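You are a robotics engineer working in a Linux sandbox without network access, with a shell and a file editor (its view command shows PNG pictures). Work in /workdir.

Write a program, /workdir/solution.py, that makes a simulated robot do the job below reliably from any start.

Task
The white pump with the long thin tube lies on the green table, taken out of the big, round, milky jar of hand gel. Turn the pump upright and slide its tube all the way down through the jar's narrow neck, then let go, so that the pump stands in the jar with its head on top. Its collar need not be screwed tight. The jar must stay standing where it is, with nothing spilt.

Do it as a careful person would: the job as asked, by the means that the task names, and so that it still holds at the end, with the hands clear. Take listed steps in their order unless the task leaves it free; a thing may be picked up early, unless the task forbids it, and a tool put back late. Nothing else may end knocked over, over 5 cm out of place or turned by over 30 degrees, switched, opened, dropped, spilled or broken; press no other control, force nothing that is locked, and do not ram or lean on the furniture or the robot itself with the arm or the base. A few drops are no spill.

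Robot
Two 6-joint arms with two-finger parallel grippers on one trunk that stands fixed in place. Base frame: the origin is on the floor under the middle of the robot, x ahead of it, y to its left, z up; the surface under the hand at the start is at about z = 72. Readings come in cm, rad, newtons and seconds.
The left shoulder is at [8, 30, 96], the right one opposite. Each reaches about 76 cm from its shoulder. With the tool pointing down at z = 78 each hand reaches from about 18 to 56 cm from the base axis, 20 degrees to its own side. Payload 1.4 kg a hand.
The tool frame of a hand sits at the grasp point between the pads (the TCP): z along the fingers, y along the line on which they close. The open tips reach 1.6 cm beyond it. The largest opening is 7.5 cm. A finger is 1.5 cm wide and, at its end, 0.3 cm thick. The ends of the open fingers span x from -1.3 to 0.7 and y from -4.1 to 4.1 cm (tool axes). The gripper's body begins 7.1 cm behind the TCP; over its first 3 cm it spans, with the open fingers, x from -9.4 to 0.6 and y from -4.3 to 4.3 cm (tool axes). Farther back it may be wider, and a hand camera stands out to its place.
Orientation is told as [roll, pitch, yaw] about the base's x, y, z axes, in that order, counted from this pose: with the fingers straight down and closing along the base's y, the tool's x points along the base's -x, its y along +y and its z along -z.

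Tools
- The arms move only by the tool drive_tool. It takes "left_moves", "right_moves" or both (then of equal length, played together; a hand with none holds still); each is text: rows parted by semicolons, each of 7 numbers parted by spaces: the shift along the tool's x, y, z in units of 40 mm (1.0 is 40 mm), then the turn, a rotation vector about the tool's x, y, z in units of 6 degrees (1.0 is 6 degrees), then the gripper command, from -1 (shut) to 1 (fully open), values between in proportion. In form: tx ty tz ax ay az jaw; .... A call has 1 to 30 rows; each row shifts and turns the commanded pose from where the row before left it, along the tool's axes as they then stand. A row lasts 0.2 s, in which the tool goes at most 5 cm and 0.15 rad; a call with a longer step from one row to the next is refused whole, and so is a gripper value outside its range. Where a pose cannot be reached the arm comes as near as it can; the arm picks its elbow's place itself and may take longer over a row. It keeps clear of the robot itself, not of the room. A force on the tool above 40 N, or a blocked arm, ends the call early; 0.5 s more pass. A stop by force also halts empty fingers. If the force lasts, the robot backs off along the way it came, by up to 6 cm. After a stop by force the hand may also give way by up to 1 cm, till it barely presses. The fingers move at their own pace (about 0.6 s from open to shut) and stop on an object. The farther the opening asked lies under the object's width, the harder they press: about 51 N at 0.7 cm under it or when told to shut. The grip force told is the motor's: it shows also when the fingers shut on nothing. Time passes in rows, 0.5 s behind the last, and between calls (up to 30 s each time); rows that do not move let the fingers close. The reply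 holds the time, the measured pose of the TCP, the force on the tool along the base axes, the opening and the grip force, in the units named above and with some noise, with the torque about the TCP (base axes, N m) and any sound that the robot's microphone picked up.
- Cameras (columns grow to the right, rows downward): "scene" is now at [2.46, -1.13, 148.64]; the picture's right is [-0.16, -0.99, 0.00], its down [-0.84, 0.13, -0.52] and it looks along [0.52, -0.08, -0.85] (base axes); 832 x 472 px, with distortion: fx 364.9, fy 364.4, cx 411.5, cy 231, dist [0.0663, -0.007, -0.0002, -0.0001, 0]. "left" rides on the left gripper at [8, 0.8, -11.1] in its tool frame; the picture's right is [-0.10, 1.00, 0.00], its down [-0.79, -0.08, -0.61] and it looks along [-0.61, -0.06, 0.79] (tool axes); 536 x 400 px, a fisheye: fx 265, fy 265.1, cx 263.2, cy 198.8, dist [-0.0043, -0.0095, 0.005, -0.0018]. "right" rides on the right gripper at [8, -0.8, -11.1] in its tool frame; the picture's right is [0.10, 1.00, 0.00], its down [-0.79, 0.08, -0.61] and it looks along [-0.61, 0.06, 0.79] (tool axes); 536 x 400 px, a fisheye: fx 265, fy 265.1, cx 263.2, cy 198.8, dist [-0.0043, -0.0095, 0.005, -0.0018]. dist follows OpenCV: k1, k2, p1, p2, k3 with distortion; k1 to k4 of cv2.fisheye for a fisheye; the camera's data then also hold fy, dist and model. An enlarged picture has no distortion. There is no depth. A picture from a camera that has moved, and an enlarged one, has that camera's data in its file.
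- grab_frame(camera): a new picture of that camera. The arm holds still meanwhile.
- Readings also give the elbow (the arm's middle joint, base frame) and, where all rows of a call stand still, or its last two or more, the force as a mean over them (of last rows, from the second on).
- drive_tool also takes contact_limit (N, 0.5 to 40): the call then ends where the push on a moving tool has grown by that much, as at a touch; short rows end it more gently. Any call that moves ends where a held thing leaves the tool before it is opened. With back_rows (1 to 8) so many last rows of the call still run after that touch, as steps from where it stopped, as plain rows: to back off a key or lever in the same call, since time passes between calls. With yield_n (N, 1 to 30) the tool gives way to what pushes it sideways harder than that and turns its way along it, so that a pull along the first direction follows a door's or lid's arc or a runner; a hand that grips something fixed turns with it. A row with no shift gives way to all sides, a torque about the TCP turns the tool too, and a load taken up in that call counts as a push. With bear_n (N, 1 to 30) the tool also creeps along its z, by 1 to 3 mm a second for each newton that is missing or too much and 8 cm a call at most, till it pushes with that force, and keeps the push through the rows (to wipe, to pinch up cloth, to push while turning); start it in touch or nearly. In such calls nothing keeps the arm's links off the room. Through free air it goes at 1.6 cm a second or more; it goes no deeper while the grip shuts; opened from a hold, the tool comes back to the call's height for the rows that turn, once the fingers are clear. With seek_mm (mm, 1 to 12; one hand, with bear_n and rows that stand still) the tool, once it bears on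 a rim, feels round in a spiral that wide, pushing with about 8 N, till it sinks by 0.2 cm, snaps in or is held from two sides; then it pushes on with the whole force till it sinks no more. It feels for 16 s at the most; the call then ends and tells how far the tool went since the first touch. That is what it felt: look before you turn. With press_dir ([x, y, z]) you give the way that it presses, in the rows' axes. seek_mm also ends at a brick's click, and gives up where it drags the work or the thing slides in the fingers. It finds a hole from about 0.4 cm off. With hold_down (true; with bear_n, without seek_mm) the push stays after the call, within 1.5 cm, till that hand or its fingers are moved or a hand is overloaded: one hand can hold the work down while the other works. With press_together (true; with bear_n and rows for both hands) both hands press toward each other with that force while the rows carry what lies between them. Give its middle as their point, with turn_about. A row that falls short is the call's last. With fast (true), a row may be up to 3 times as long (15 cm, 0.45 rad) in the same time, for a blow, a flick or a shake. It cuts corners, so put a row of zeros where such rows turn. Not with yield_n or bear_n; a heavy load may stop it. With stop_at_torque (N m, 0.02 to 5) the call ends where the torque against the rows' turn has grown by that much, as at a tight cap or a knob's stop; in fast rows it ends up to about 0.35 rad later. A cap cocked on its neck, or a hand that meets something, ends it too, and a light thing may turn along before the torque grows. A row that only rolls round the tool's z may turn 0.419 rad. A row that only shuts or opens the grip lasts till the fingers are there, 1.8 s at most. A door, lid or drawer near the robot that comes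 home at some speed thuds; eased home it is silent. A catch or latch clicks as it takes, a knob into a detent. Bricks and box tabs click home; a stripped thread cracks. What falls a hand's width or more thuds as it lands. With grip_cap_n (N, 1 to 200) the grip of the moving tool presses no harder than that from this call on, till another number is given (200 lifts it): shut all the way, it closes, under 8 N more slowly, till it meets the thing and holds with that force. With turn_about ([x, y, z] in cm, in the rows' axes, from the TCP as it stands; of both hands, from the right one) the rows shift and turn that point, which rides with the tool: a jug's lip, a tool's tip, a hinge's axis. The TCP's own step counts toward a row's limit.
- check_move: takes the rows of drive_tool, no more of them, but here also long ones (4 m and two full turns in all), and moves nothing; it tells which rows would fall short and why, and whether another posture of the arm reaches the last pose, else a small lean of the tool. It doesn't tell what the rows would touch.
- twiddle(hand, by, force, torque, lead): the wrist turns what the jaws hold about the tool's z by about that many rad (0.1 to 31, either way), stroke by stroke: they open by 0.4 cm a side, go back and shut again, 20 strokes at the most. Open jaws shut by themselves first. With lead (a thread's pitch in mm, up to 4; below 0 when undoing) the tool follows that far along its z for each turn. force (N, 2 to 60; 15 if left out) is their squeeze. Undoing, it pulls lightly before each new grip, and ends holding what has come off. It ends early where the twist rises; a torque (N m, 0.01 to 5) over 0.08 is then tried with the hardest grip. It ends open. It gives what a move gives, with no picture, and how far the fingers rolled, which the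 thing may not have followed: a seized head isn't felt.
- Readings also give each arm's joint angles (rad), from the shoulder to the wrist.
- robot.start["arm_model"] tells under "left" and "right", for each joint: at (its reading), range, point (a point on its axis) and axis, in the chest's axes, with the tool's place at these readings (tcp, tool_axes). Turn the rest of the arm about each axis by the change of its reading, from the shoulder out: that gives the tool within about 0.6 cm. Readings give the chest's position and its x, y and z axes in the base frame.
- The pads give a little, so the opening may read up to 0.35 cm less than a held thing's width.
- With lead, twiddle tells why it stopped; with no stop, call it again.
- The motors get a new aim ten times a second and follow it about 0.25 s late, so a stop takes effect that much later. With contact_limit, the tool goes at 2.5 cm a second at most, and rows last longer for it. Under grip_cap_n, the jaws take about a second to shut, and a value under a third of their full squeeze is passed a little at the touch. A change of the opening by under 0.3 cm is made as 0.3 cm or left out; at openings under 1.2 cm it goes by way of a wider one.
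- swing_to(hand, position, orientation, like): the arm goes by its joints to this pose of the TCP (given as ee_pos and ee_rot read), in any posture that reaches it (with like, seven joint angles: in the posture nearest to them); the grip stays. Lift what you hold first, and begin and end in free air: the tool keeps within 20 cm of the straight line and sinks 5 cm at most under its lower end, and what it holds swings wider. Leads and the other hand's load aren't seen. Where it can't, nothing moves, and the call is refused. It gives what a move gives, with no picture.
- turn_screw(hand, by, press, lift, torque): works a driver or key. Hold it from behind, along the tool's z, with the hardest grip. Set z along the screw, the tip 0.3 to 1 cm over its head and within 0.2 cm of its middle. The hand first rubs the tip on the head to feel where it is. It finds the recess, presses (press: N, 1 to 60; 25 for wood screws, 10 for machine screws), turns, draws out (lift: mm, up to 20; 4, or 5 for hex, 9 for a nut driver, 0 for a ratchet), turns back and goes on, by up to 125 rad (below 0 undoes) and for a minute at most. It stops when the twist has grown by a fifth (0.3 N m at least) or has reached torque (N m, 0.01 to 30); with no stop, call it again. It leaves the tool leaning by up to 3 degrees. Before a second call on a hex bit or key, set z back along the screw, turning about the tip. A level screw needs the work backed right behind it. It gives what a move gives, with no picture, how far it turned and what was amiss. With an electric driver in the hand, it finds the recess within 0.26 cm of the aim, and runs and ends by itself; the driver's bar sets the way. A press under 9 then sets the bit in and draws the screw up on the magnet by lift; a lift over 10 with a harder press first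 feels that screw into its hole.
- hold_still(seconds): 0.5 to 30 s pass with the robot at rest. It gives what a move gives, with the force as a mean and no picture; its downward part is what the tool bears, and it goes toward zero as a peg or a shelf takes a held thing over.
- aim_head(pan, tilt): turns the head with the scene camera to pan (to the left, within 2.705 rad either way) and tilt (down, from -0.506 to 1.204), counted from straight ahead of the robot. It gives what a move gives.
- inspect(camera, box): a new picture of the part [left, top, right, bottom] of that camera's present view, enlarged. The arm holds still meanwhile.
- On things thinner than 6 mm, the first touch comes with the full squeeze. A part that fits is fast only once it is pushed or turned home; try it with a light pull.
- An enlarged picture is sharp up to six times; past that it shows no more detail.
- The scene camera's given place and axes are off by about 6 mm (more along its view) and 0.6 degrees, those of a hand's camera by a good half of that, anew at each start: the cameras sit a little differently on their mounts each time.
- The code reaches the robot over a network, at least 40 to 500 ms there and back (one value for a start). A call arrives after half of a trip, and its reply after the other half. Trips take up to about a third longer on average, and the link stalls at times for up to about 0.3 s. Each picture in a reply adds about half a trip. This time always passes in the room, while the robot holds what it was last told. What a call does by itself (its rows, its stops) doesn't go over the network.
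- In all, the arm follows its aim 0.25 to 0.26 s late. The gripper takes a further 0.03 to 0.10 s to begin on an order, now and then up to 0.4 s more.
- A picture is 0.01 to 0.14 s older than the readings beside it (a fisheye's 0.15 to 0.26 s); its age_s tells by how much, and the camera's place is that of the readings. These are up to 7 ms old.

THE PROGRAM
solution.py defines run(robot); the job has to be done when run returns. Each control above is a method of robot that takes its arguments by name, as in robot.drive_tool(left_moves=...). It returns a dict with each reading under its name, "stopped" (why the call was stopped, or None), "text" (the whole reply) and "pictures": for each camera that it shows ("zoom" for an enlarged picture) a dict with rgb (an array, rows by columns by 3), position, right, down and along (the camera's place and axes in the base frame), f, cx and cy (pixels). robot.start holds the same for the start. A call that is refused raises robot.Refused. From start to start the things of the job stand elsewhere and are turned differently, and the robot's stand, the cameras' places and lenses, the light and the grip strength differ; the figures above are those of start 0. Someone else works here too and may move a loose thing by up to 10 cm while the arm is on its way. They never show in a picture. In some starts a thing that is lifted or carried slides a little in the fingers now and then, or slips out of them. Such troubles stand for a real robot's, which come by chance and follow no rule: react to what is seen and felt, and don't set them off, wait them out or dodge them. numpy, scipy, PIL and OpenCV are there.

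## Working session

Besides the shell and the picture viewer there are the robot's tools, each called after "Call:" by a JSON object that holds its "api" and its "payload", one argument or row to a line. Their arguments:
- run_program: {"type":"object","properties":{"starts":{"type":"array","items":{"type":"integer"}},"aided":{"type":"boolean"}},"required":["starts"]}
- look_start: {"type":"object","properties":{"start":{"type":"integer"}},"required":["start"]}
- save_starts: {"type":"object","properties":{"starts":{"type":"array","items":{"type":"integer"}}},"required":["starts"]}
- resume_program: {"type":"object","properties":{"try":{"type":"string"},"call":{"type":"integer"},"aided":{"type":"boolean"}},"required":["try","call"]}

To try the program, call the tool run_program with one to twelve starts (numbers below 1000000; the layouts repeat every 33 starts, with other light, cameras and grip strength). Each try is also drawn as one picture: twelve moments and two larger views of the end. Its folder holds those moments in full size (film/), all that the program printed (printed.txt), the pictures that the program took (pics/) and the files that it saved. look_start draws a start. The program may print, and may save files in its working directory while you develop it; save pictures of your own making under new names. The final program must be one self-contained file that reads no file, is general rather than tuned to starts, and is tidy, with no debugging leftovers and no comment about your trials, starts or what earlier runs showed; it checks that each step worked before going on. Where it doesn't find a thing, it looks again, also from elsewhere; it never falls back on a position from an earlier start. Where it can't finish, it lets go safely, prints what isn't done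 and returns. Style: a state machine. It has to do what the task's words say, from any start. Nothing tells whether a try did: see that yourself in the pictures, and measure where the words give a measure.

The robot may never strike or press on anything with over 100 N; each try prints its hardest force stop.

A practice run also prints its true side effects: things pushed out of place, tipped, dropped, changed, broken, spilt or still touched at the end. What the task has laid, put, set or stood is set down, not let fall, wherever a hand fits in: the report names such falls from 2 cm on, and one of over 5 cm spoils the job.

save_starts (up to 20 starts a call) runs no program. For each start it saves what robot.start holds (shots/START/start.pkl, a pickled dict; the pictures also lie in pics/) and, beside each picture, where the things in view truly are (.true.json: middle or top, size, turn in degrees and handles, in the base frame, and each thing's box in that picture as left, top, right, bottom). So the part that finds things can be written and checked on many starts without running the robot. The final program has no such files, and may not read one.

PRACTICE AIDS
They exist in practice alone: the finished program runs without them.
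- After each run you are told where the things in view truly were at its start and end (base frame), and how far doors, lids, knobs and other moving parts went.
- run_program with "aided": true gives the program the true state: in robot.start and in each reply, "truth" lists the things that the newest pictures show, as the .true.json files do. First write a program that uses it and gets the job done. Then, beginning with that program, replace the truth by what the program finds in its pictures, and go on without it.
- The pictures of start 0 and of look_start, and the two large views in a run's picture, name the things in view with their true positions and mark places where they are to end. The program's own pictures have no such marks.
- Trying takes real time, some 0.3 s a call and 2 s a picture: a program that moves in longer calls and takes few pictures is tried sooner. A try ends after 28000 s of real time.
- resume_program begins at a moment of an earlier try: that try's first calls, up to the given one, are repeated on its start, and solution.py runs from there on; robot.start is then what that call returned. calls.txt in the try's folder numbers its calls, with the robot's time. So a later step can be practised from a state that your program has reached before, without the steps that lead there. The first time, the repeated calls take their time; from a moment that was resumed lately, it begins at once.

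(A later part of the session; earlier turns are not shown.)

```bash
cd /workdir && wc -l src/*.py && cat mk.sh && cat src/a_geom.py src/b_arm.py
```

```text
   98 src/a_geom.py
  120 src/b_arm.py
  234 src/c_view.py
  155 src/d_survey.py
  157 src/e_plan.py
   98 src/f_rig.py
  364 src/g_job.py
   59 src/z_debug.py
 1285 total
#!/bin/bash
cd /workdir
if [ "$1" = final ]; then cat src/[a-y]_*.py > solution.py; else cat src/[a-z]_*.py > solution.py; fi
python3 -c "import ast;ast.parse(open('solution.py').read())"; wc -l solution.py; date
"""Puts the pump back into the jar of hand gel.

The left hand takes the lying pump by its tube and holds it up; the right hand takes it by the collar and
lowers it through the neck, watched by the head camera and the left hand's camera. The arms' readings are
only roughly true, so every approach goes by outlines fitted to pictures.
"""

import copy
import itertools

import cv2
import numpy as np
from scipy import ndimage
from scipy.spatial import ConvexHull
from scipy.spatial.transform import Rotation

# ---------------------------------------------------------------- geometry (cm, rad)

UP = np.array([0.0, 0.0, 1.0])
HOME = np.diag([-1.0, 1.0, -1.0])
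TABLE_Z = 72.0
rad = np.radians
norm = np.linalg.norm
inv = np.linalg.inv


def unit(v):
    v = np.asarray(v, float)
    return v / np.maximum(norm(v, axis=-1, keepdims=True), 1e-9)


def turn(vector):
    return cv2.Rodrigues(np.asarray(vector, float))[0]


def turn_vector(R):
    return Rotation.from_matrix(R).as_rotvec()


def turn_onto(a, b):
    """The least rotation that takes direction a to direction b."""
    c = np.cross(a, b)
    return turn(unit(c) * np.arctan2(norm(c), a @ b))


def pose(R, p):
    T = np.eye(4)
    T[:3, :3], T[:3, 3] = R, p
    return T


def shifted(T, d):
    return pose(T[:3, :3], T[:3, 3] + d)


def turned(T, R, pivot):
    return pose(R @ T[:3, :3], pivot + R @ (T[:3, 3] - pivot))


def backed(T, distance):
    return shifted(T, -distance * T[:3, 2])


def apply(T, points):
    return np.asarray(points, float) @ T[:3, :3].T + T[:3, 3]


def axis_pose(point, axis):
    """Pose of a round body: its z runs along the axis."""
    return pose(turn_onto(UP, unit(axis)), point)


def heading(angle):
    return np.array([np.cos(angle), np.sin(angle), 0.0])


def bearing(v):
    return np.arctan2(v[1], v[0])


def angle_between(a, b):
    return np.arccos(np.clip(unit(a) @ unit(b), -1, 1))


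def wrap(angle):
    return (angle + np.pi) % (2 * np.pi) - np.pi


def facing(azimuth, dip):
    """Tool axes with the fingers toward azimuth, dip below level, and the camera underneath."""
    return turn(UP * azimuth) @ turn([0, dip - np.pi / 2, 0]) @ HOME


def straight(A, B, step=2.0, swing=0.1):
    w, d = turn_vector(A[:3, :3].T @ B[:3, :3]), B[:3, 3] - A[:3, 3]
    n = int(max(1, np.ceil(norm(d) / step), np.ceil(norm(w) / swing)))
    return [pose(A[:3, :3] @ turn(w * k / n), A[:3, 3] + d * k / n) for k in range(1, n + 1)]


# ---------------------------------------------------------------- shapes of the things and of the arms

# Cylinders (radius, from, to) along the pump's axis, counted from the collar's top toward the head.
TUBE_TIP, COLLAR_RIM = -19.0, -1.6
PUMP = [(0.245, TUBE_TIP, -0.3), (2.34, COLLAR_RIM, 0.0), (0.49, 0.0, 3.6), (1.62, 3.6, 4.73)]
PUMP_BALLS = np.array([[0, 0, -0.8, 2.6], [0, 0, 4, 2.0]] + [[0, 0, z, 0.8] for z in np.linspace(TUBE_TIP, -4, 7)])
COLLAR_GRIP = -0.95

# The gel in the jar, counted from the jar's foot; the clear shoulder and neck above it hardly show.
GEL = [(6.22, 0.3, 15.1)]
JAR_RADIUS, NECK_TOP, SEATED = 6.4, 19.7, 20.2

UPPER_ARM, FOREARM, ELBOW_OFFSET = 26.4, np.hypot(24.5, 6.0), np.arctan2(6.0, 24.5)
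WRIST_LINK, WRIST_TO_TOOL = 7.4, np.array([4.4, 0.0, 16.63])
JOINT_LOW = np.array([-2.5, -1.535, ELBOW_OFFSET, -1.535, -1.535, -2.059])
JOINT_HIGH = np.array([2.5, 2.059, 3.054, 1.535, 1.535, 2.059])
OPEN_GAP = 7.5


def arm_base(side):
    return np.array([6.0, 30.0 * side, 96.0])


def joints_for(side, T):
    """Base yaw, shoulder, elbow, wrist pitch, wrist yaw and roll for a tool pose; None out of reach."""
    x, z = T[:3, 0], T[:3, 2]
    wrist = apply(T, -WRIST_TO_TOOL) - arm_base(side)
    yaw = bearing(wrist)
    out, left = heading(yaw), heading(yaw + np.pi / 2)
    pitch = np.arctan2(-z[2], z @ out)
    r, h = wrist @ out - 2 - WRIST_LINK * np.cos(pitch), wrist[2] + WRIST_LINK * np.sin(pitch)
    d = np.hypot(r, h)
    if not 5 < d < UPPER_ARM + FOREARM:
        return None
    shoulder = np.arctan2(r, h) - np.arccos((UPPER_ARM ** 2 + d * d - FOREARM ** 2) / (2 * UPPER_ARM * d))
    elbow = np.arccos((d * d - UPPER_ARM ** 2 - FOREARM ** 2) / (2 * UPPER_ARM * FOREARM)) + ELBOW_OFFSET
    under = -np.sin(pitch) * out - np.cos(pitch) * UP
    return np.array([yaw, shoulder, elbow, pitch - shoulder - elbow + np.pi / 2,
                     np.arcsin(np.clip(z @ left, -1, 1)), np.arctan2(-under @ T[:3, 1], under @ x)])


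def skeleton(side, q):
    """The tool pose and the places of shoulder, elbow, wrist pitch joint and wrist."""
    out = heading(q[0])

    def dipped(angle):
        return np.cos(angle) * out - np.sin(angle) * UP

    pitch = q[1] + q[2] + q[3] - np.pi / 2
    chain = np.cumsum([arm_base(side) + 2 * out, UPPER_ARM * dipped(q[1] - np.pi / 2),
                       FOREARM * dipped(q[1] + q[2] - np.pi / 2 - ELBOW_OFFSET), WRIST_LINK * dipped(pitch)], 0)
    R = facing(q[0], pitch) @ turn([-q[4], 0, 0]) @ turn([0, 0, q[5]])
    return pose(R, chain[3] + R @ WRIST_TO_TOOL), chain


def slack(side, *poses):
    """How far the joints stay from their ends at all these poses; negative out of reach."""
    least = np.inf
    for T in poses:
        q = joints_for(side, T)
        if q is None:
            return -1.0
        least = min(least, (q - JOINT_LOW).min(), (JOINT_HIGH - q).min())
    return least


def joint_path(side, A, B, step=3.0, swing=0.12):
    """Tool poses on the way from A to B when all joints turn evenly."""
    qa, qb = joints_for(side, A), joints_for(side, B)
    if qa is None or qb is None:
        return straight(A, B, step, swing)
    poses = [skeleton(side, qa + (qb - qa) * k)[0] for k in np.linspace(0, 1, 9)]
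    need = max(max(norm(a[:3, 3] - b[:3, 3]) / step, norm(turn_vector(a[:3, :3].T @ b[:3, :3])) / swing)
               for a, b in zip(poses, poses[1:]))
    return [skeleton(side, qa + (qb - qa) * k)[0] for k in np.linspace(0, 1, int(8 * need) + 2)[1:]]


def placed(T, balls):
    return np.c_[apply(T, balls[:, :3]), balls[:, 3]]


def finger_balls(gap):
    return np.array([[x, s * (gap / 2 + y), z, r] for s in (-1, 1) for x, y, z, r in
                     ((-0.3, 0.2, 0.7, 1.0), (-0.9, 0.5, -2.2, 1.8), (-1.5, 0.6, -5.8, 2.3), (-5.5, 0.6, -6.2, 2.3))])


def arm_balls(side, T, gap=OPEN_GAP):
    """Balls (x, y, z, radius) that cover fingers, hand, camera, wrist and forearm, in that order."""
    hand = np.array([[-1.8, 2.4, -9, 2.7], [-1.8, -2.4, -9, 2.7], [-7, 2.4, -9, 2.9], [-7, -2.4, -9, 2.9],
                     [-4.4, 0, -13, 3.6], [-4.4, 0, -17, 4.0], [8.4, 0.8 * side, -11.8, 2.1], [3.5, 0, -12.5, 1.6]])
    balls = placed(T, np.vstack([finger_balls(gap), hand]))
    q = joints_for(side, T)
    if q is None:
        return balls
    _, elbow, pitch_joint, wrist = skeleton(side, q)[1]
    links = [(wrist + pitch_joint) / 2] + [pitch_joint + k * (elbow - pitch_joint) for k in np.linspace(0, 1, 6)]
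    return np.vstack([balls, np.c_[links, np.full(len(links), 4.5)]])


def hand_hulls(T, gap):
    """Plane equations of the convex parts of a hand, to tell what they hide."""
    parts = [[(x, y, z) for x in (-9.4, 1.0) for y in (-5.0, 5.0) for z in (-7.1, -10.5)],
             [(x, y, z) for x in (-7.8, -1.0) for y in (-3.4, 3.4) for z in (-10.5, -22.0)]]
    for s in (-1, 1):
        inner = s * (gap / 2 + 0.03)
        parts.append([(x, inner + s * y, 1.7) for x in (-0.9, 0.7) for y in (0, 0.4)]
                     + [(x, inner + s * y, -7.1) for x in (-8.0, 0.8) for y in (0, 2.2)])
    return [ConvexHull(apply(T, part)).equations for part in parts]


def gel_hull(jar):
    radius, low, high = GEL[0]
    ring = [radius * heading(a) + h * UP for a in np.arange(12) * np.pi / 6 for h in (low, high)]
    return ConvexHull(apply(jar, ring)).equations


def ball_distance(a, b):
    return (norm(a[:, None, :3] - b[None, :, :3], axis=2) - a[:, None, 3] - b[None, :, 3]).min()
```

```bash
cd /workdir && cat src/c_view.py src/d_survey.py
```

```text
# ---------------------------------------------------------------- pictures and outline fitting

class Camera:
    """A camera's pose and lens."""

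    def __init__(self, picture):
        self.height, self.width = picture["rgb"].shape[:2]
        axes = np.array([picture[k] for k in ("right", "down", "along")], float).T
        self.T = pose(Rotation.from_matrix(axes).as_matrix(), picture["position"])
        self.f = np.array([picture["f"], picture.get("fy", picture["f"])], float)
        self.centre = np.array([picture["cx"], picture["cy"]], float)
        self.model, self.dist = picture.get("model"), picture.get("dist")

    @property
    def eye(self):
        return self.T[:3, 3]

    def moved(self, motion):
        other = copy.copy(self)
        other.T = motion @ self.T
        return other

    def project(self, points):
        c = (np.asarray(points, float) - self.eye) @ self.T[:3, :3]
        if self.model == "fisheye":
            r = np.maximum(norm(c[..., :2], axis=-1, keepdims=True), 1e-9)
            t = np.arctan2(r, c[..., 2:])
            xy = c[..., :2] / r * t * (1 + sum(k * np.minimum(t, 1.3) ** (2 * i + 2) for i, k in enumerate(self.dist)))
        else:
            xy = c[..., :2] / np.maximum(c[..., 2:], 1e-3)
            if self.dist is not None:
                r2 = np.minimum((xy ** 2).sum(-1, keepdims=True), 3.0)
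                xy = xy * (1 + self.dist[0] * r2 + self.dist[1] * r2 ** 2)
        return xy * self.f + self.centre

    def inside(self, uv, border=2):
        return ((uv >= border) & (uv < np.array([self.width, self.height]) - 1 - border)).all(-1)

    def pixels_per_cm(self, point):
        d = np.asarray(point) - self.eye
        return self.f[0] / (norm(d) if self.model == "fisheye" else max(d @ self.T[:3, 2], 1.0))


class View(Camera):
    """One picture with its colour edges; hulls are the convex bodies that may hide what is sought."""

    def __init__(self, picture, hulls=()):
        super().__init__(picture)
        self.rgb = np.asarray(picture["rgb"], np.float32)
        self.hulls = list(hulls)
        r, g, b = cv2.split(cv2.GaussianBlur(self.rgb, (0, 0), 0.9))
        self.green = (g - (r + b) / 2) / (r + g + b + 15)
        self.light = (r + g + b) / 3
        channels = np.dstack([self.light, 1.5 * (g - (r + b) / 2), 0.5 * (r - b)])
        gx = cv2.Scharr(channels, -1, 1, 0, scale=1 / 32)
        gy = cv2.Scharr(channels, -1, 0, 1, scale=1 / 32)
        self.tensor = np.dstack([(gx * gx).sum(2), (gx * gy).sum(2), (gy * gy).sum(2)])
        self.grain = max(0.5, float(np.sqrt(np.percentile(self.tensor[..., 0] + self.tensor[..., 2], 35))))
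        self.maps = {}

    def sample(self, image, uv):
        flat = np.clip(uv, -9, 9999).astype(np.float32).reshape(-1, uv.shape[-2], 2)
        out = cv2.remap(image, flat, None, cv2.INTER_LINEAR, borderValue=0)
        return out.reshape(uv.shape[:-1] + image.shape[2:])

    def edge_strength(self, tensor, nx, ny):
        """Colour gradient across a line with normal (nx, ny), less the gradient along it."""
        xx, xy, yy = tensor[..., 0], tensor[..., 1], tensor[..., 2]
        across = np.maximum(xx * nx * nx + 2 * xy * nx * ny + yy * ny * ny, 0)
        return np.maximum(np.sqrt(across) - 1.5 * np.sqrt(np.maximum(xx + yy - across, 0)), 0)

    def belief(self, strength):
        return strength ** 2 / (strength ** 2 + (2.0 * self.grain) ** 2)

    def edge_map(self, direction, width):
        """Belief in an edge of one of 16 directions, spread over width pixels."""
        if (direction, width) not in self.maps:
            a = direction * np.pi / 16
            belief = self.belief(self.edge_strength(self.tensor, np.cos(a), np.sin(a))).astype(np.float32)
            self.maps[direction, width] = cv2.GaussianBlur(cv2.dilate(belief, np.ones((width, width))), (0, 0), width / 3)
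        return self.maps[direction, width]


def behind_hull(points, eye, planes):
    """Which points a convex body hides from the eye."""
    height = points @ planes[:, :3].T + planes[:, 3]
    rate = (eye - points) @ planes[:, :3].T
    cross = -height / np.where(np.abs(rate) < 1e-9, 1e-9, rate)
    enter = np.maximum(np.where(rate < 0, cross, -np.inf).max(1), 0)
    return enter < np.minimum(np.where(rate >= 0, cross, np.inf).min(1), 1)


def behind_drum(points, eye, radius, low, high):
    """Which points an upright cylinder about the origin hides from the eye."""
    d = eye - points
    a, b = (d[:, :2] ** 2).sum(1) + 1e-9, (points[:, :2] * d[:, :2]).sum(1)
    square = b * b - a * ((points[:, :2] ** 2).sum(1) - radius ** 2)
    root = np.sqrt(np.maximum(square, 0))
    ends = (np.array([[low], [high]]) - points[:, 2]) / np.where(np.abs(d[:, 2]) < 1e-9, 1e-9, d[:, 2])
    enter = np.maximum(np.maximum((-b - root) / a, ends.min(0)), 0)
    return (square > 0) & (enter < np.minimum(np.minimum((-b + root) / a, ends.max(0)), 1))


def outline(view, drums, T, spacing=4.0):
    """Visible outline of a stack of cylinders: points, pixels, pixel normals and the cylinder of each."""
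    eye = apply(inv(T), view.eye)
    points, tangents, parts = [], [], []
    for part, (radius, low, high) in enumerate(drums):
        step = max(spacing / view.pixels_per_cm(apply(T, [0, 0, (low + high) / 2])), 0.12)
        grazing = np.arccos(min(radius / norm(eye[:2]), 1.0))
        run = (high - low) * max(np.sin(angle_between(eye - UP * (low + high) / 2, UP)), 0.3)
        n = max(int(run / step), 1)
        for side in (-grazing, grazing):
            points.append(radius * heading(bearing(eye) + side) + np.outer(low + (np.arange(n) + 0.5) / n * (high - low), UP))
            tangents.append(np.tile(UP, (n, 1)))
        n = max(int(2 * np.pi * radius / step), 8)
        around = (np.arange(n) + 0.5) / n * 2 * np.pi - np.pi
        for level, face_shows in ((low, eye[2] < low), (high, eye[2] > high)):
            a = bearing(eye) + around[face_shows | (np.abs(around) < grazing)]
            points.append(np.c_[radius * np.cos(a), radius * np.sin(a), level + 0 * a])
            tangents.append(np.c_[-np.sin(a), np.cos(a), 0 * a])
        parts += [part] * (sum(map(len, points)) - len(parts))
    points, tangents, parts = np.vstack(points), np.vstack(tangents), np.array(parts)
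    seen = np.ones(len(points), bool)
    for part, drum in enumerate(drums):
        seen &= (parts == part) | ~behind_drum(points, eye, *drum)
    points, tangents = apply(T, points), tangents @ T[:3, :3].T
    for planes in view.hulls:
        seen &= ~behind_hull(points, view.eye, planes)
    uv = view.project(points)
    along = unit(view.project(points + 0.01 * tangents) - uv)
    seen &= view.inside(uv)
    return points[seen], uv[seen], along[seen, ::-1] * [1, -1], parts[seen]


def nearest_edges(view, uv, normals, reach):
    """For each outline point the offset to the likeliest edge along its normal, and the belief in it."""
    steps = np.arange(-np.ceil(2.5 * reach + 1), np.ceil(2.5 * reach + 1) + 0.1, 0.5)
    tensor = view.sample(view.tensor, uv[:, None] + steps[:, None] * normals[:, None])
    s = view.edge_strength(tensor, normals[:, :1], normals[:, 1:])
    before, here, after = s[:, :-2], s[:, 1:-1], s[:, 2:]
    place = steps[1:-1] + 0.25 * np.clip((before - after) / np.minimum(before - 2 * here + after, -1e-6), -1, 1)
    belief = view.belief(here) * (here / (here.max(1, keepdims=True) + 1e-6)) ** 0.25
    belief *= ((here >= before) & (here > after)) * np.exp(-0.5 * (place / reach) ** 2)
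    rows, best = np.arange(len(uv)), belief.argmax(1)
    return place[rows, best], belief[rows, best]


def agreement(views, drums, T):
    """The mean belief in edges on the visible outline, from 0 to 1."""
    beliefs = [np.zeros(10)]
    for view in views:
        _, uv, normals, _ = outline(view, drums, T)
        if len(uv):
            beliefs.append(nearest_edges(view, uv, normals, 1.3)[1])
    return float(np.concatenate(beliefs).mean())


def refine(views, drums, start, expected, pivot, spread, reaches=(3, 3, 2, 2, 1.5, 1.5, 1.2, 1.2)):
    """Pulls the outline onto the edges of all views.

    spread holds the standard deviations of the shift and of the turn about pivot from the expected pose.
    """
    T, stiffness = start, np.diag(1 / np.asarray(spread, float) ** 2)
    anchor = apply(inv(expected), pivot)
    for reach in reaches:
        centre = apply(T, anchor)
        H = stiffness.copy()
        g = -stiffness @ np.r_[centre - pivot, turn_vector(T[:3, :3] @ expected[:3, :3].T)]
        for view in views:
            points, uv, normals, _ = outline(view, drums, T)
            if len(points) < 10:
                continue
            offset, belief = nearest_edges(view, uv, normals, reach)
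            pull = np.stack([((view.project(points + 0.01 * e) - uv) * normals).sum(1) / 0.01 for e in np.eye(3)], 1)
            J = np.hstack([pull, np.cross(points - centre, pull)])
            weight = belief / (1.5 * reach) ** 2
            H += J.T @ (J * weight[:, None])
            g += J.T @ (offset * weight)
        step = np.linalg.solve(H, g)
        T = shifted(turned(T, turn(step[3:]), centre), step[:3])
    return T


def match_map(view, drums, T, distance):
    """How well the outline matches when slid over the picture, with the pixel shift per cm of travel."""
    points, uv, normals, _ = outline(view, drums, T, spacing=7.0)
    middle = points.mean(0) if len(points) else T[:3, 3]
    scale = view.pixels_per_cm(middle)
    span, loose = int(min(distance * scale, 150)) + 1, int(np.clip(0.12 * scale, 1, 3)) * 2 + 1
    total = np.zeros((2 * span + 1, 2 * span + 1), np.float32)
    directions = np.round(np.arctan2(normals[:, 1], normals[:, 0]) * 16 / np.pi).astype(int) % 16
    for (u, v), direction in zip(np.round(uv).astype(int), directions):
        u0, v0 = max(u - span, 0), max(v - span, 0)
        patch = view.edge_map(direction, loose)[v0:v + span + 1, u0:u + span + 1]
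        total[v0 - v + span:v0 - v + span + patch.shape[0], u0 - u + span:u0 - u + span + patch.shape[1]] += patch
    rates = (view.project(middle + 0.1 * np.eye(3)) - view.project(middle)).T / 0.1
    return total, len(points), rates


def best_shift(views, drums, T, distance):
    """The shift of the body, up to about distance, that matches all views best: (match, pose)."""
    maps = [match_map(view, drums, T, distance) for view in views]
    total, _, rates = max(maps, key=lambda m: m[1])
    span = len(total) // 2
    peaks = np.flatnonzero(total == cv2.dilate(total, np.ones((5, 5))))
    rows, columns = np.unravel_index(peaks[np.argsort(-total.ravel()[peaks])[:12]], total.shape)
    shifts = np.c_[columns - span, rows - span] @ np.linalg.pinv(rates).T
    if len(views) > 1:
        ray = unit(np.cross(rates[0], rates[1]))
        shifts = (shifts[:, None] + np.arange(-distance, distance, 0.07)[:, None] * ray).reshape(-1, 3)
    score = sum(ndimage.map_coordinates(m, (shifts @ r.T + len(m) // 2).T[::-1], order=1) for m, _, r in maps)
    score = score / (sum(m[1] for m in maps) + 10) - 0.03 * (norm(shifts, axis=1) / distance) ** 2
    return float(score.max()), shifted(T, shifts[score.argmax()])


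def locate(views, drums, expected, pivot, spread, distance, lean, lean_step=3.0):
    """Searches within distance cm and lean degrees of the expected pose; gives the pose and its agreement."""
    steps = np.arange(-int(lean / lean_step), int(lean / lean_step) + 1) * lean_step
    middle = apply(expected, [0, 0, (drums[0][1] + drums[-1][2]) / 2])
    ray = unit(middle - views[0].eye)
    near = len(views) == 1 and norm(middle - views[0].eye) < 20 * distance
    trials = []
    for a, b in ((a, b) for a in steps for b in steps if np.hypot(a, b) <= lean + 0.5):
        T = turned(expected, turn(expected[:3, :2] @ rad([a, b])), middle)
        for depth in (-0.5, 0, 0.5) if near else (0,):
            score, found = best_shift(views, drums, shifted(T, depth * distance * ray), distance)
            trials.append((score - 0.02 * (a * a + b * b) / (lean * lean + 1), found))
    trials.sort(key=lambda trial: -trial[0])
    fits = [refine(views, drums, T, expected, pivot, spread) for T in [T for _, T in trials[:5]] + [expected]]
    scores = [agreement(views, drums, T) for T in fits]
    return fits[int(np.argmax(scores))], max(scores)


# ---------------------------------------------------------------- finding things on the table

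AREA_LOW, AREA_HIGH = np.array([20.0, -60.0]), np.array([104.0, 56.0])
TALLEST = 29.0


def plane_grid(cell, z):
    x, y = (np.arange(low, high, cell) for low, high in zip(AREA_LOW, AREA_HIGH))
    return np.stack(np.broadcast_arrays(x[:, None], y[None], z), -1)


def table_colour(view):
    """How much each pixel has the green of the table top, from 0 to 1."""
    uv = view.project(plane_grid(2.0, TABLE_Z))
    green, light = (view.sample(image, uv)[view.inside(uv)] for image in (view.green, view.light))
    if len(green) < 50:
        return np.zeros_like(view.green)
    top = green > 0.7 * np.percentile(green, 85)
    level = max(np.median(green[top]), 0.02)
    lit = view.light > 0.45 * np.median(light[top])
    return (np.clip((view.green / level - 0.35) / 0.4, 0, 1) * lit).astype(np.float32)


def table_top(view, colour):
    """Which cells of the 1 cm grid lie on the table."""
    green = view.sample(colour, view.project(plane_grid(1.0, TABLE_Z))) > 0.5
    labels, count = ndimage.label(ndimage.binary_opening(green, iterations=2))
    top = np.zeros(green.shape, np.uint8)
    if count:
        sizes = np.bincount(labels.ravel())[1:]
        cells = np.argwhere(np.isin(labels, 1 + np.flatnonzero(sizes > 0.15 * sizes.max())))
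        cv2.fillConvexPoly(top, cv2.convexHull(cells[:, ::-1].astype(np.int32)), 1)
    return top > 0


def peaks_of(score, width, count):
    cells = np.argwhere((score == ndimage.maximum_filter(score, width)) & (score > 0))
    return cells[np.argsort(-score[tuple(cells.T)])[:count]]


def find_jar(view):
    """The pose of the round column on the table that looks most like the jar, and its agreement."""
    colour = table_colour(view)
    feet = plane_grid(1.0, TABLE_Z)
    ahead = unit((feet - view.eye) * [1, 1, 0])
    beside = np.cross(UP, ahead)
    radius, low, high = GEL[0]
    maps = np.array([view.edge_map(direction, 3) for direction in range(16)])
    marks = [(side * beside, h, UP) for side in (-1, 1) for h in np.linspace(low + 1, high - 1, 7)]
    for a in np.arange(24) * np.pi / 12:
        outward, along = np.cos(a) * ahead + np.sin(a) * beside, np.cos(a) * beside - np.sin(a) * ahead
        marks += [(outward, h, along) for h in ((low, high) if np.cos(a) < -0.1 else (high,))]
    score = np.zeros(feet.shape[:2])
    for outward, h, along in marks:
        point = feet + radius * outward + h * UP
        uv = view.project(point)
        run = view.project(point + 0.1 * along) - uv
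        direction = np.round(np.arctan2(-run[..., 0], run[..., 1]) * 16 / np.pi).astype(int) % 16
        u, v = np.clip(np.round(uv), 0, [view.width - 1, view.height - 1]).astype(int).transpose(2, 0, 1)
        score += maps[direction, v, u] * view.inside(uv)
    pale = 1 - view.sample(cv2.blur(colour, (15, 15)), view.project(feet + high * UP))
    score *= pale * table_top(view, colour)
    found = [locate([view], GEL, pose(np.eye(3), foot), foot, (3, 3, 0.5, 0.008, 0.008, 0.001), 2.0, 0)
             for foot in feet[tuple(peaks_of(score, 5, 8).T)]]
    return max(found, key=lambda f: f[1], default=(None, 0.0))


def lying_pose(collar, azimuth, head_down):
    """The pump on the table: on its collar, and on its head or else on the tip of its tube."""
    rise = rad(-10.0 if head_down else 6.5)
    return axis_pose([collar[0], collar[1], TABLE_Z + 2.35], np.cos(rise) * heading(azimuth) + np.sin(rise) * UP)


def pump_candidates(view):
    """Likely places of the lying pump, best first, as (collar, azimuth): pale thin lines that end in a blob."""
    cell, level = 0.25, TABLE_Z + 2.6
    colour = table_colour(view)
    grid = plane_grid(cell, level)
    uv = view.project(grid)
    near = cv2.resize(ndimage.binary_dilation(table_top(view, colour), iterations=4).astype(np.uint8), grid.shape[1::-1])
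    pale = view.sample(np.log(view.rgb[..., 0] + view.rgb[..., 2] + 20), uv)
    blob = cv2.blur(view.sample(1 - colour, uv) * np.clip(1 + 2 * (pale - np.median(pale[near > 0])), 0, 1), (13, 13)) * near
    size = int(np.hypot(*pale.shape))
    found = []
    for degrees in np.arange(0, 180, 1.5):
        M = cv2.getRotationMatrix2D((pale.shape[1] / 2, pale.shape[0] / 2), degrees, 1)
        M[:, 2] += (size - np.array(pale.shape[::-1])) / 2
        lines = cv2.blur(cv2.warpAffine(pale, M, (size, size)), (7, 1))
        ridge = lines - np.maximum(np.roll(lines, 3, 0), np.roll(lines, -3, 0))
        ridge = cv2.blur(np.clip(ridge, -0.03, 0.15), (62, 1))
        blobs = cv2.warpAffine(blob, M, (size, size))
        back = cv2.invertAffineTransform(M)
        for sign in (-1, 1):
            score = np.roll(ridge, sign * 40, 1) * blobs
            for _ in range(3):
                _, best, _, (u, v) = cv2.minMaxLoc(score)
                score[max(v - 16, 0):v + 16, max(u - 24, 0):u + 24] = 0
                found.append((best, AREA_LOW + cell * (back @ [u - 10 * sign, v, 1])[::-1], bearing(sign * back[::-1, 0])))
    kept = []
    for score, collar, azimuth in sorted(found, key=lambda f: -f[0]):
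        if score > 0.015 and all(norm(collar - c) > 5 or abs(wrap(azimuth - a)) > 0.5 for c, a in kept):
            kept.append((collar, azimuth))
    return kept[:4]


def covered(view, balls):
    mask = np.zeros((view.height, view.width), np.uint8)
    for ball in balls:
        if (ball[:3] - view.eye) @ view.T[:3, 2] > 5:
            cv2.circle(mask, view.project(ball[:3]).astype(int).tolist(), int(ball[3] * view.pixels_per_cm(ball[:3])), 1, -1)
    return mask


def clutter_heights(view, known_balls):
    """How high unknown things may stand on each 1 cm cell: as high as the table is hidden above it."""
    colour = table_colour(view)
    free = cv2.erode(np.maximum(colour, covered(view, known_balls)), np.ones((3, 3)))
    standing = ndimage.binary_erosion(table_top(view, colour), iterations=1, border_value=1)
    heights = np.zeros(standing.shape)
    for h in np.arange(1.0, TALLEST + 0.5):
        uv = view.project(plane_grid(1.0, TABLE_Z + h))
        standing &= (view.sample(free, uv) < 0.5) & view.inside(uv)
        heights[standing] = h
    return ndimage.grey_opening(heights, size=(2, 2))


class Room:
    """What the arms have to keep clear of: the table, the jar and the clutter."""

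    def __init__(self, heights):
        levels = np.arange(60.0)
        tall = ndimage.maximum_filter(heights * (heights > 20), footprint=np.hypot(*np.mgrid[-4:5, -4:5]) <= 4.3)
        solid = (levels < heights[..., None]) | ((levels < tall[..., None]) & (levels > 18))
        self.field = ndimage.distance_transform_edt(~solid) if solid.any() else np.full(solid.shape, 50.0)

    def from_clutter(self, balls):
        cells = balls[:, :3] - np.r_[AREA_LOW, TABLE_Z]
        beyond = norm(cells - np.clip(cells, 0, np.array(self.field.shape) - 1), axis=1)
        return (np.hypot(ndimage.map_coordinates(self.field, cells.T, order=1, mode="nearest"), beyond) - balls[:, 3]).min()

    @staticmethod
    def from_table(balls):
        return (balls[:, 2] - TABLE_Z - balls[:, 3]).min()

    @staticmethod
    def from_jar(balls, jar):
        r, h = norm(balls[:, :2] - jar[:2, 3], axis=1), balls[:, 2] - TABLE_Z
        body = np.hypot(np.maximum(r - JAR_RADIUS, 0), np.maximum(h - 16.5, 0))
        neck = np.hypot(np.maximum(r - 3.0, 0), np.maximum(h - NECK_TOP, 0))
        return (np.minimum(body, neck) - balls[:, 3]).min()

    def clearance(self, balls, jar):
        return min(self.from_clutter(balls), self.from_table(balls), self.from_jar(balls, jar))
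```

```bash
cd /workdir && cat src/e_plan.py src/f_rig.py
```

```text
# ---------------------------------------------------------------- choosing poses

LEFT, RIGHT = 1, -1
PICK_GAP, COLLAR_GAP = 4.5, 4.7
LOOK_FROM, BACK_OFF = 10.0, 7.0
HOVER = NECK_TOP - TUBE_TIP + 3.0


def best_of(scored):
    """The option with the highest score among (score, option) pairs; None if there is none."""
    return max(scored, key=lambda pair: pair[0], default=(0, None))[1]


def ease(joint_slack, clearance):
    """Scores a pose by its room at the joints and around the arm."""
    return min(joint_slack, 0.35) / 0.35 + 2 * min(clearance, 6.0) / 6.0 + min(clearance - 2.5, 0)


def parked(side):
    return pose(facing(0, rad(50)), [38, 38 * side, 110])


def raised(side, T, height):
    """A pose at that height above T, tipped up and drawn back no more than the arm needs."""
    out = unit((T[:3, 3] - arm_base(side)) * [1, 1, 0])
    for back, tip in sorted(itertools.product(range(0, 25, 4), range(0, 61, 10)), key=lambda o: 4 * o[0] + o[1]):
        above = pose(turn(np.cross(out, UP) * rad(tip)) @ T[:3, :3], [*(T[:2, 3] - back * out[:2]), max(height, T[2, 3])])
        if slack(side, above) > 0.12:
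            return above
    return T


def tube_grasp(pump, place, lean, spin, depth, flipped):
    """The tool pose on the lying pump's tube; the hand's camera is on the tip's side unless flipped."""
    axis = pump[:3, 2]
    x = axis if flipped else -axis
    y = unit(np.cross(x, UP))
    R = turn(-x * spin) @ np.array([x, y, np.cross(x, y)]).T @ turn([0, -lean, 0])
    return backed(pose(R, apply(pump, [0, 0, place])), -depth)


def look_pose(grasp, flipped):
    """From where the hand's camera has the whole pump in sight."""
    return shifted(backed(grasp, LOOK_FROM), 7.0 * flipped * grasp[:3, 0])


def plan_pick(side, pump, room, jar, flipped=False, step=5):
    """The best (place, lean, spin, depth, flipped) for taking the lying pump by its tube."""
    corners = [(x, y * (PICK_GAP / 2 + 0.35), 1.6) for x in (-1.3, 0.7) for y in (-1, 1)]
    scored = []
    for place, lean, spin in itertools.product((-8.5, -11, -13.5), rad(range(-10, 46, step)), rad(range(-40, 41, step))):
        grasp = tube_grasp(pump, place, lean, spin, 0, flipped)
        depth = min(0.4, (apply(grasp, corners)[:, 2].min() - TABLE_Z - 0.4) / -grasp[2, 2])
        if depth < -0.8 or slack(side, grasp) < 0.1:
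            continue
        grasp = backed(grasp, -depth)
        poses = grasp, look_pose(grasp, flipped), shifted(grasp, 4 * UP)
        joint_slack = slack(side, *poses)
        if joint_slack < 0.1:
            continue
        low, high = arm_balls(side, grasp, PICK_GAP), arm_balls(side, poses[1])
        clearance = min(room.from_jar(np.vstack([low, high]), jar), room.from_clutter(low) + 2.5,
                        room.from_clutter(high) + 1, room.from_table(low[8:]) + 1.5)
        cost = 0.7 * abs(lean) + 0.7 * abs(spin) + 0.04 * abs(place + 10) + 0.8 * (0.4 - depth)
        if clearance > 1:
            scored.append((ease(joint_slack, clearance) - cost, (place, lean, spin, depth, flipped)))
    return best_of(scored)


def collar_hold(dip):
    """The pump's pose in a hand that holds its collar with the fingers dip below level."""
    return inv(pose(facing(0, dip), COLLAR_GRIP * UP))


def holding(held, top, axis, azimuth):
    """The tool pose that puts the held pump's collar at top and its axis along axis, the fingers toward azimuth."""
    R = turn_onto(held[:3, 2], UP)
    R = turn_onto(UP, axis) @ turn(UP * (azimuth - bearing(R[:, 2]))) @ R
    return pose(R, top - R @ held[:3, 3])


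def over_jar(held, jar, azimuth, height):
    return holding(held, jar[:3, 3] + height * UP, UP, azimuth)


def plan_insertion(holds, room, jar, eye):
    """The best (hold, azimuth) for the right hand to lower the pump with, unhidden from the eye."""
    scored = []
    for held, azimuth in itertools.product(holds, rad(range(-50, 121, 5))):
        poses = [over_jar(held, jar, azimuth, h) for h in (SEATED - 1, SEATED + 9, HOVER + 1)]
        poses.append(backed(poses[0], BACK_OFF - 2))
        joint_slack = slack(RIGHT, *poses)
        if joint_slack < 0.03:
            continue
        balls = np.vstack([arm_balls(RIGHT, T) for T in poses[::3]])
        clearance = min(room.from_clutter(balls), room.from_jar(balls[8:16], jar) + 3)
        aside = np.clip(wrap(azimuth - bearing(jar[:3, 3] - eye)), -0.5, 1.1)
        dip = -np.arcsin(poses[0][2, 2])
        scored.append((ease(joint_slack, clearance) + 0.7 * aside - 0.8 * abs(dip - rad(22)), (held, azimuth)))
    return best_of(scored)


def plan_handover(held, hold, room, jar):
    """Poses of the left hand, which has the pump as held, and of the right hand, which is to take it as hold."""
    offers = []
    for top in itertools.product((46, 50, 54, 58), (-2, 4, 10), (112, 116)):
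        for azimuth, tilt in itertools.product(rad(range(-85, -10, 15)), rad((-12, 0, 12, 24))):
            give = holding(held, np.array(top, float), np.cos(tilt) * UP + np.sin(tilt) * heading(azimuth), azimuth)
            joint_slack = slack(LEFT, give, backed(give, BACK_OFF))
            if joint_slack > 0.12:
                balls = np.vstack([arm_balls(LEFT, give, 0.5), placed(give @ held, PUMP_BALLS)])
                offers.append((ease(joint_slack, room.clearance(balls, jar)) - 0.8 * abs(tilt) - 0.03 * top[2], give))
    scored = []
    for score, give in sorted(offers, key=lambda offer: -offer[0])[:120]:
        pump, giver = give @ held, arm_balls(LEFT, give)
        for azimuth in rad(range(20, 101, 10)):
            take = holding(hold, pump[:3, 3], pump[:3, 2], azimuth)
            joint_slack = slack(RIGHT, take, backed(take, LOOK_FROM))
            if joint_slack > 0.12:
                balls = arm_balls(RIGHT, take)
                clearance = min(room.clearance(np.vstack([balls, arm_balls(RIGHT, backed(take, LOOK_FROM))]), jar),
                                ball_distance(balls, giver) + 2)
                apart = abs(wrap(azimuth - bearing(give[:3, 2])))
                scored.append((score + ease(joint_slack, clearance) - 0.4 * abs(apart - rad(120)), (give, take)))
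    return best_of(scored)


def jar_marks(jar, height=NECK_TOP):
    """Points that frame the jar and what stands over it up to that height."""
    ring = [JAR_RADIUS * heading(a) + h * UP for a in np.arange(8) * np.pi / 4 for h in (0, 15)]
    return apply(jar, ring + [height * UP])


def plan_watch(mount, room, jar, eye, others):
    """The left hand's pose for watching the neck from the side; mount is its camera in the tool's frame."""
    neck, marks = jar[:3, 3] + NECK_TOP * UP, jar_marks(jar, SEATED + 6)
    own_hand = hand_hulls(np.eye(4), OPEN_GAP)
    sight = np.c_[np.linspace(eye, neck, 25), np.full(25, 8.0)]
    scored = []
    for azimuth, distance, height, below in itertools.product(rad(range(-110, -29, 10)), range(26, 60, 6),
                                                              range(104, 129, 6), rad((14, 20, 26))):
        spot = np.r_[(neck - distance * heading(azimuth))[:2], height]
        slope = np.arctan2(height - neck[2], distance)
        R = facing(azimuth, slope + below)
        T = pose(R, spot - R @ mount.eye)
        joint_slack = slack(LEFT, T)
        if joint_slack < 0.1:
            continue
        local, balls = apply(inv(T), marks), arm_balls(LEFT, T)
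        shown = mount.inside(mount.project(local), 15) & ~np.any([behind_hull(local, mount.eye, h) for h in own_hand], 0)
        clearance = min(room.clearance(balls, jar), ball_distance(balls, others) - 2, ball_distance(balls, sight) + 3)
        across = abs(np.sin(azimuth - bearing(neck - eye)))
        scored.append((ease(joint_slack + 0.15, clearance) + 4 * shown.mean() + 3 * across
                       + 2.5 * min(slope, 0.65) - 0.025 * distance, T))
    return best_of(scored)


# ---------------------------------------------------------------- the robot

class Dropped(Exception):
    """The pump has left the hand that held it."""


class Blocked(Exception):
    """A move was cut short."""


class Arm:
    def __init__(self, rig, name, side):
        self.rig, self.name, self.side = rig, name, side
        self.jaw = 1.0
        self.held = None
        self.held_gap = 0.0
        self.mount = Camera(rig.reading["pictures"][name]).moved(inv(self.pose))

    @property
    def pose(self):
        reading = self.rig.reading
        return pose(Rotation.from_euler("xyz", reading[self.name + "_ee_rot"]).as_matrix() @ HOME, reading[self.name + "_ee_pos"])

    @property
    def gap(self):
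        return max(self.rig.reading[self.name + "_finger_gap"], 0.0)

    def balls(self, T=None):
        T = self.pose if T is None else T
        balls = arm_balls(self.side, T, self.gap)
        return balls if self.held is None else np.vstack([balls, placed(T @ self.held, PUMP_BALLS)])

    def hulls(self):
        return hand_hulls(self.pose, self.gap)

    def follow(self, poses, **options):
        """Drives through the poses, counted from where the tool is read to be."""
        rows = []
        for A, B in zip([self.pose] + poses, poses):
            step = inv(A) @ B
            rows.append(" ".join("%.4f" % v for v in (*step[:3, 3] / 4, *turn_vector(step[:3, :3]) / rad(6), self.jaw)))
        for first in range(0, len(rows), 30):
            self.rig.reading = self.rig.robot.drive_tool(**{self.name + "_moves": ";".join(rows[first:first + 30])}, **options)
            if self.held is not None and self.gap < 0.5 * self.held_gap:
                self.held = None
                raise Dropped
            if self.rig.reading["stopped"]:
                raise Blocked(self.rig.reading["stopped"])

    def move(self, goal, step=1.5, within=0.3, tries=2):
        """Goes straight to the goal and makes up for what friction leaves undone."""
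        for _ in range(tries):
            self.follow(straight(self.pose, goal, step, 0.06))
            if norm(self.pose[:3, 3] - goal[:3, 3]) < within:
                break

    def open(self, gap=OPEN_GAP):
        self.held, self.jaw = None, 2 * gap / OPEN_GAP - 1
        self.follow([self.pose] * 3)

    def shut(self):
        self.jaw = -1.0
        self.follow([self.pose] * 4)

    def hold(self, held):
        self.held, self.held_gap = held, self.gap


class Rig:
    """The robot's arms and cameras."""

    def __init__(self, robot):
        self.robot, self.reading = robot, robot.start
        self.left, self.right = Arm(self, "left", LEFT), Arm(self, "right", RIGHT)
        self.arms = {"left": self.left, "right": self.right}
        self.head = Camera(robot.start["pictures"]["scene"])

    def aim_head(self, pan, tilt):
        self.reading = self.robot.aim_head(pan=pan, tilt=tilt)
        self.head = self.picture("scene")
        return self.head

    def picture(self, camera):
        hulls = self.arms[camera].hulls() if camera in self.arms else ()
        return View(self.robot.grab_frame(camera=camera)["pictures"][camera], hulls)

    def close_up(self, name, points, margin):
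        """An enlarged picture of the points, with margin cm around them."""
        camera = self.arms[name].mount.moved(self.arms[name].pose) if name in self.arms else self.head
        uv, size = camera.project(points), np.array([camera.width, camera.height])
        half = np.ptp(uv, axis=0) / 2 + margin * camera.pixels_per_cm(np.mean(points, 0))
        shape = np.array([1.0, 1.0]) if name in self.arms else size / size[1]
        half = shape * np.clip((half / shape).max(), size[1] / 12, size[1] / 2 - 1)
        middle = np.clip((uv.min(0) + uv.max(0)) / 2, half, size - half)
        box = [int(v) for v in (*(middle - half), *(middle + half))]
        return View(self.robot.inspect(camera=name, box=box)["pictures"]["zoom"])
```

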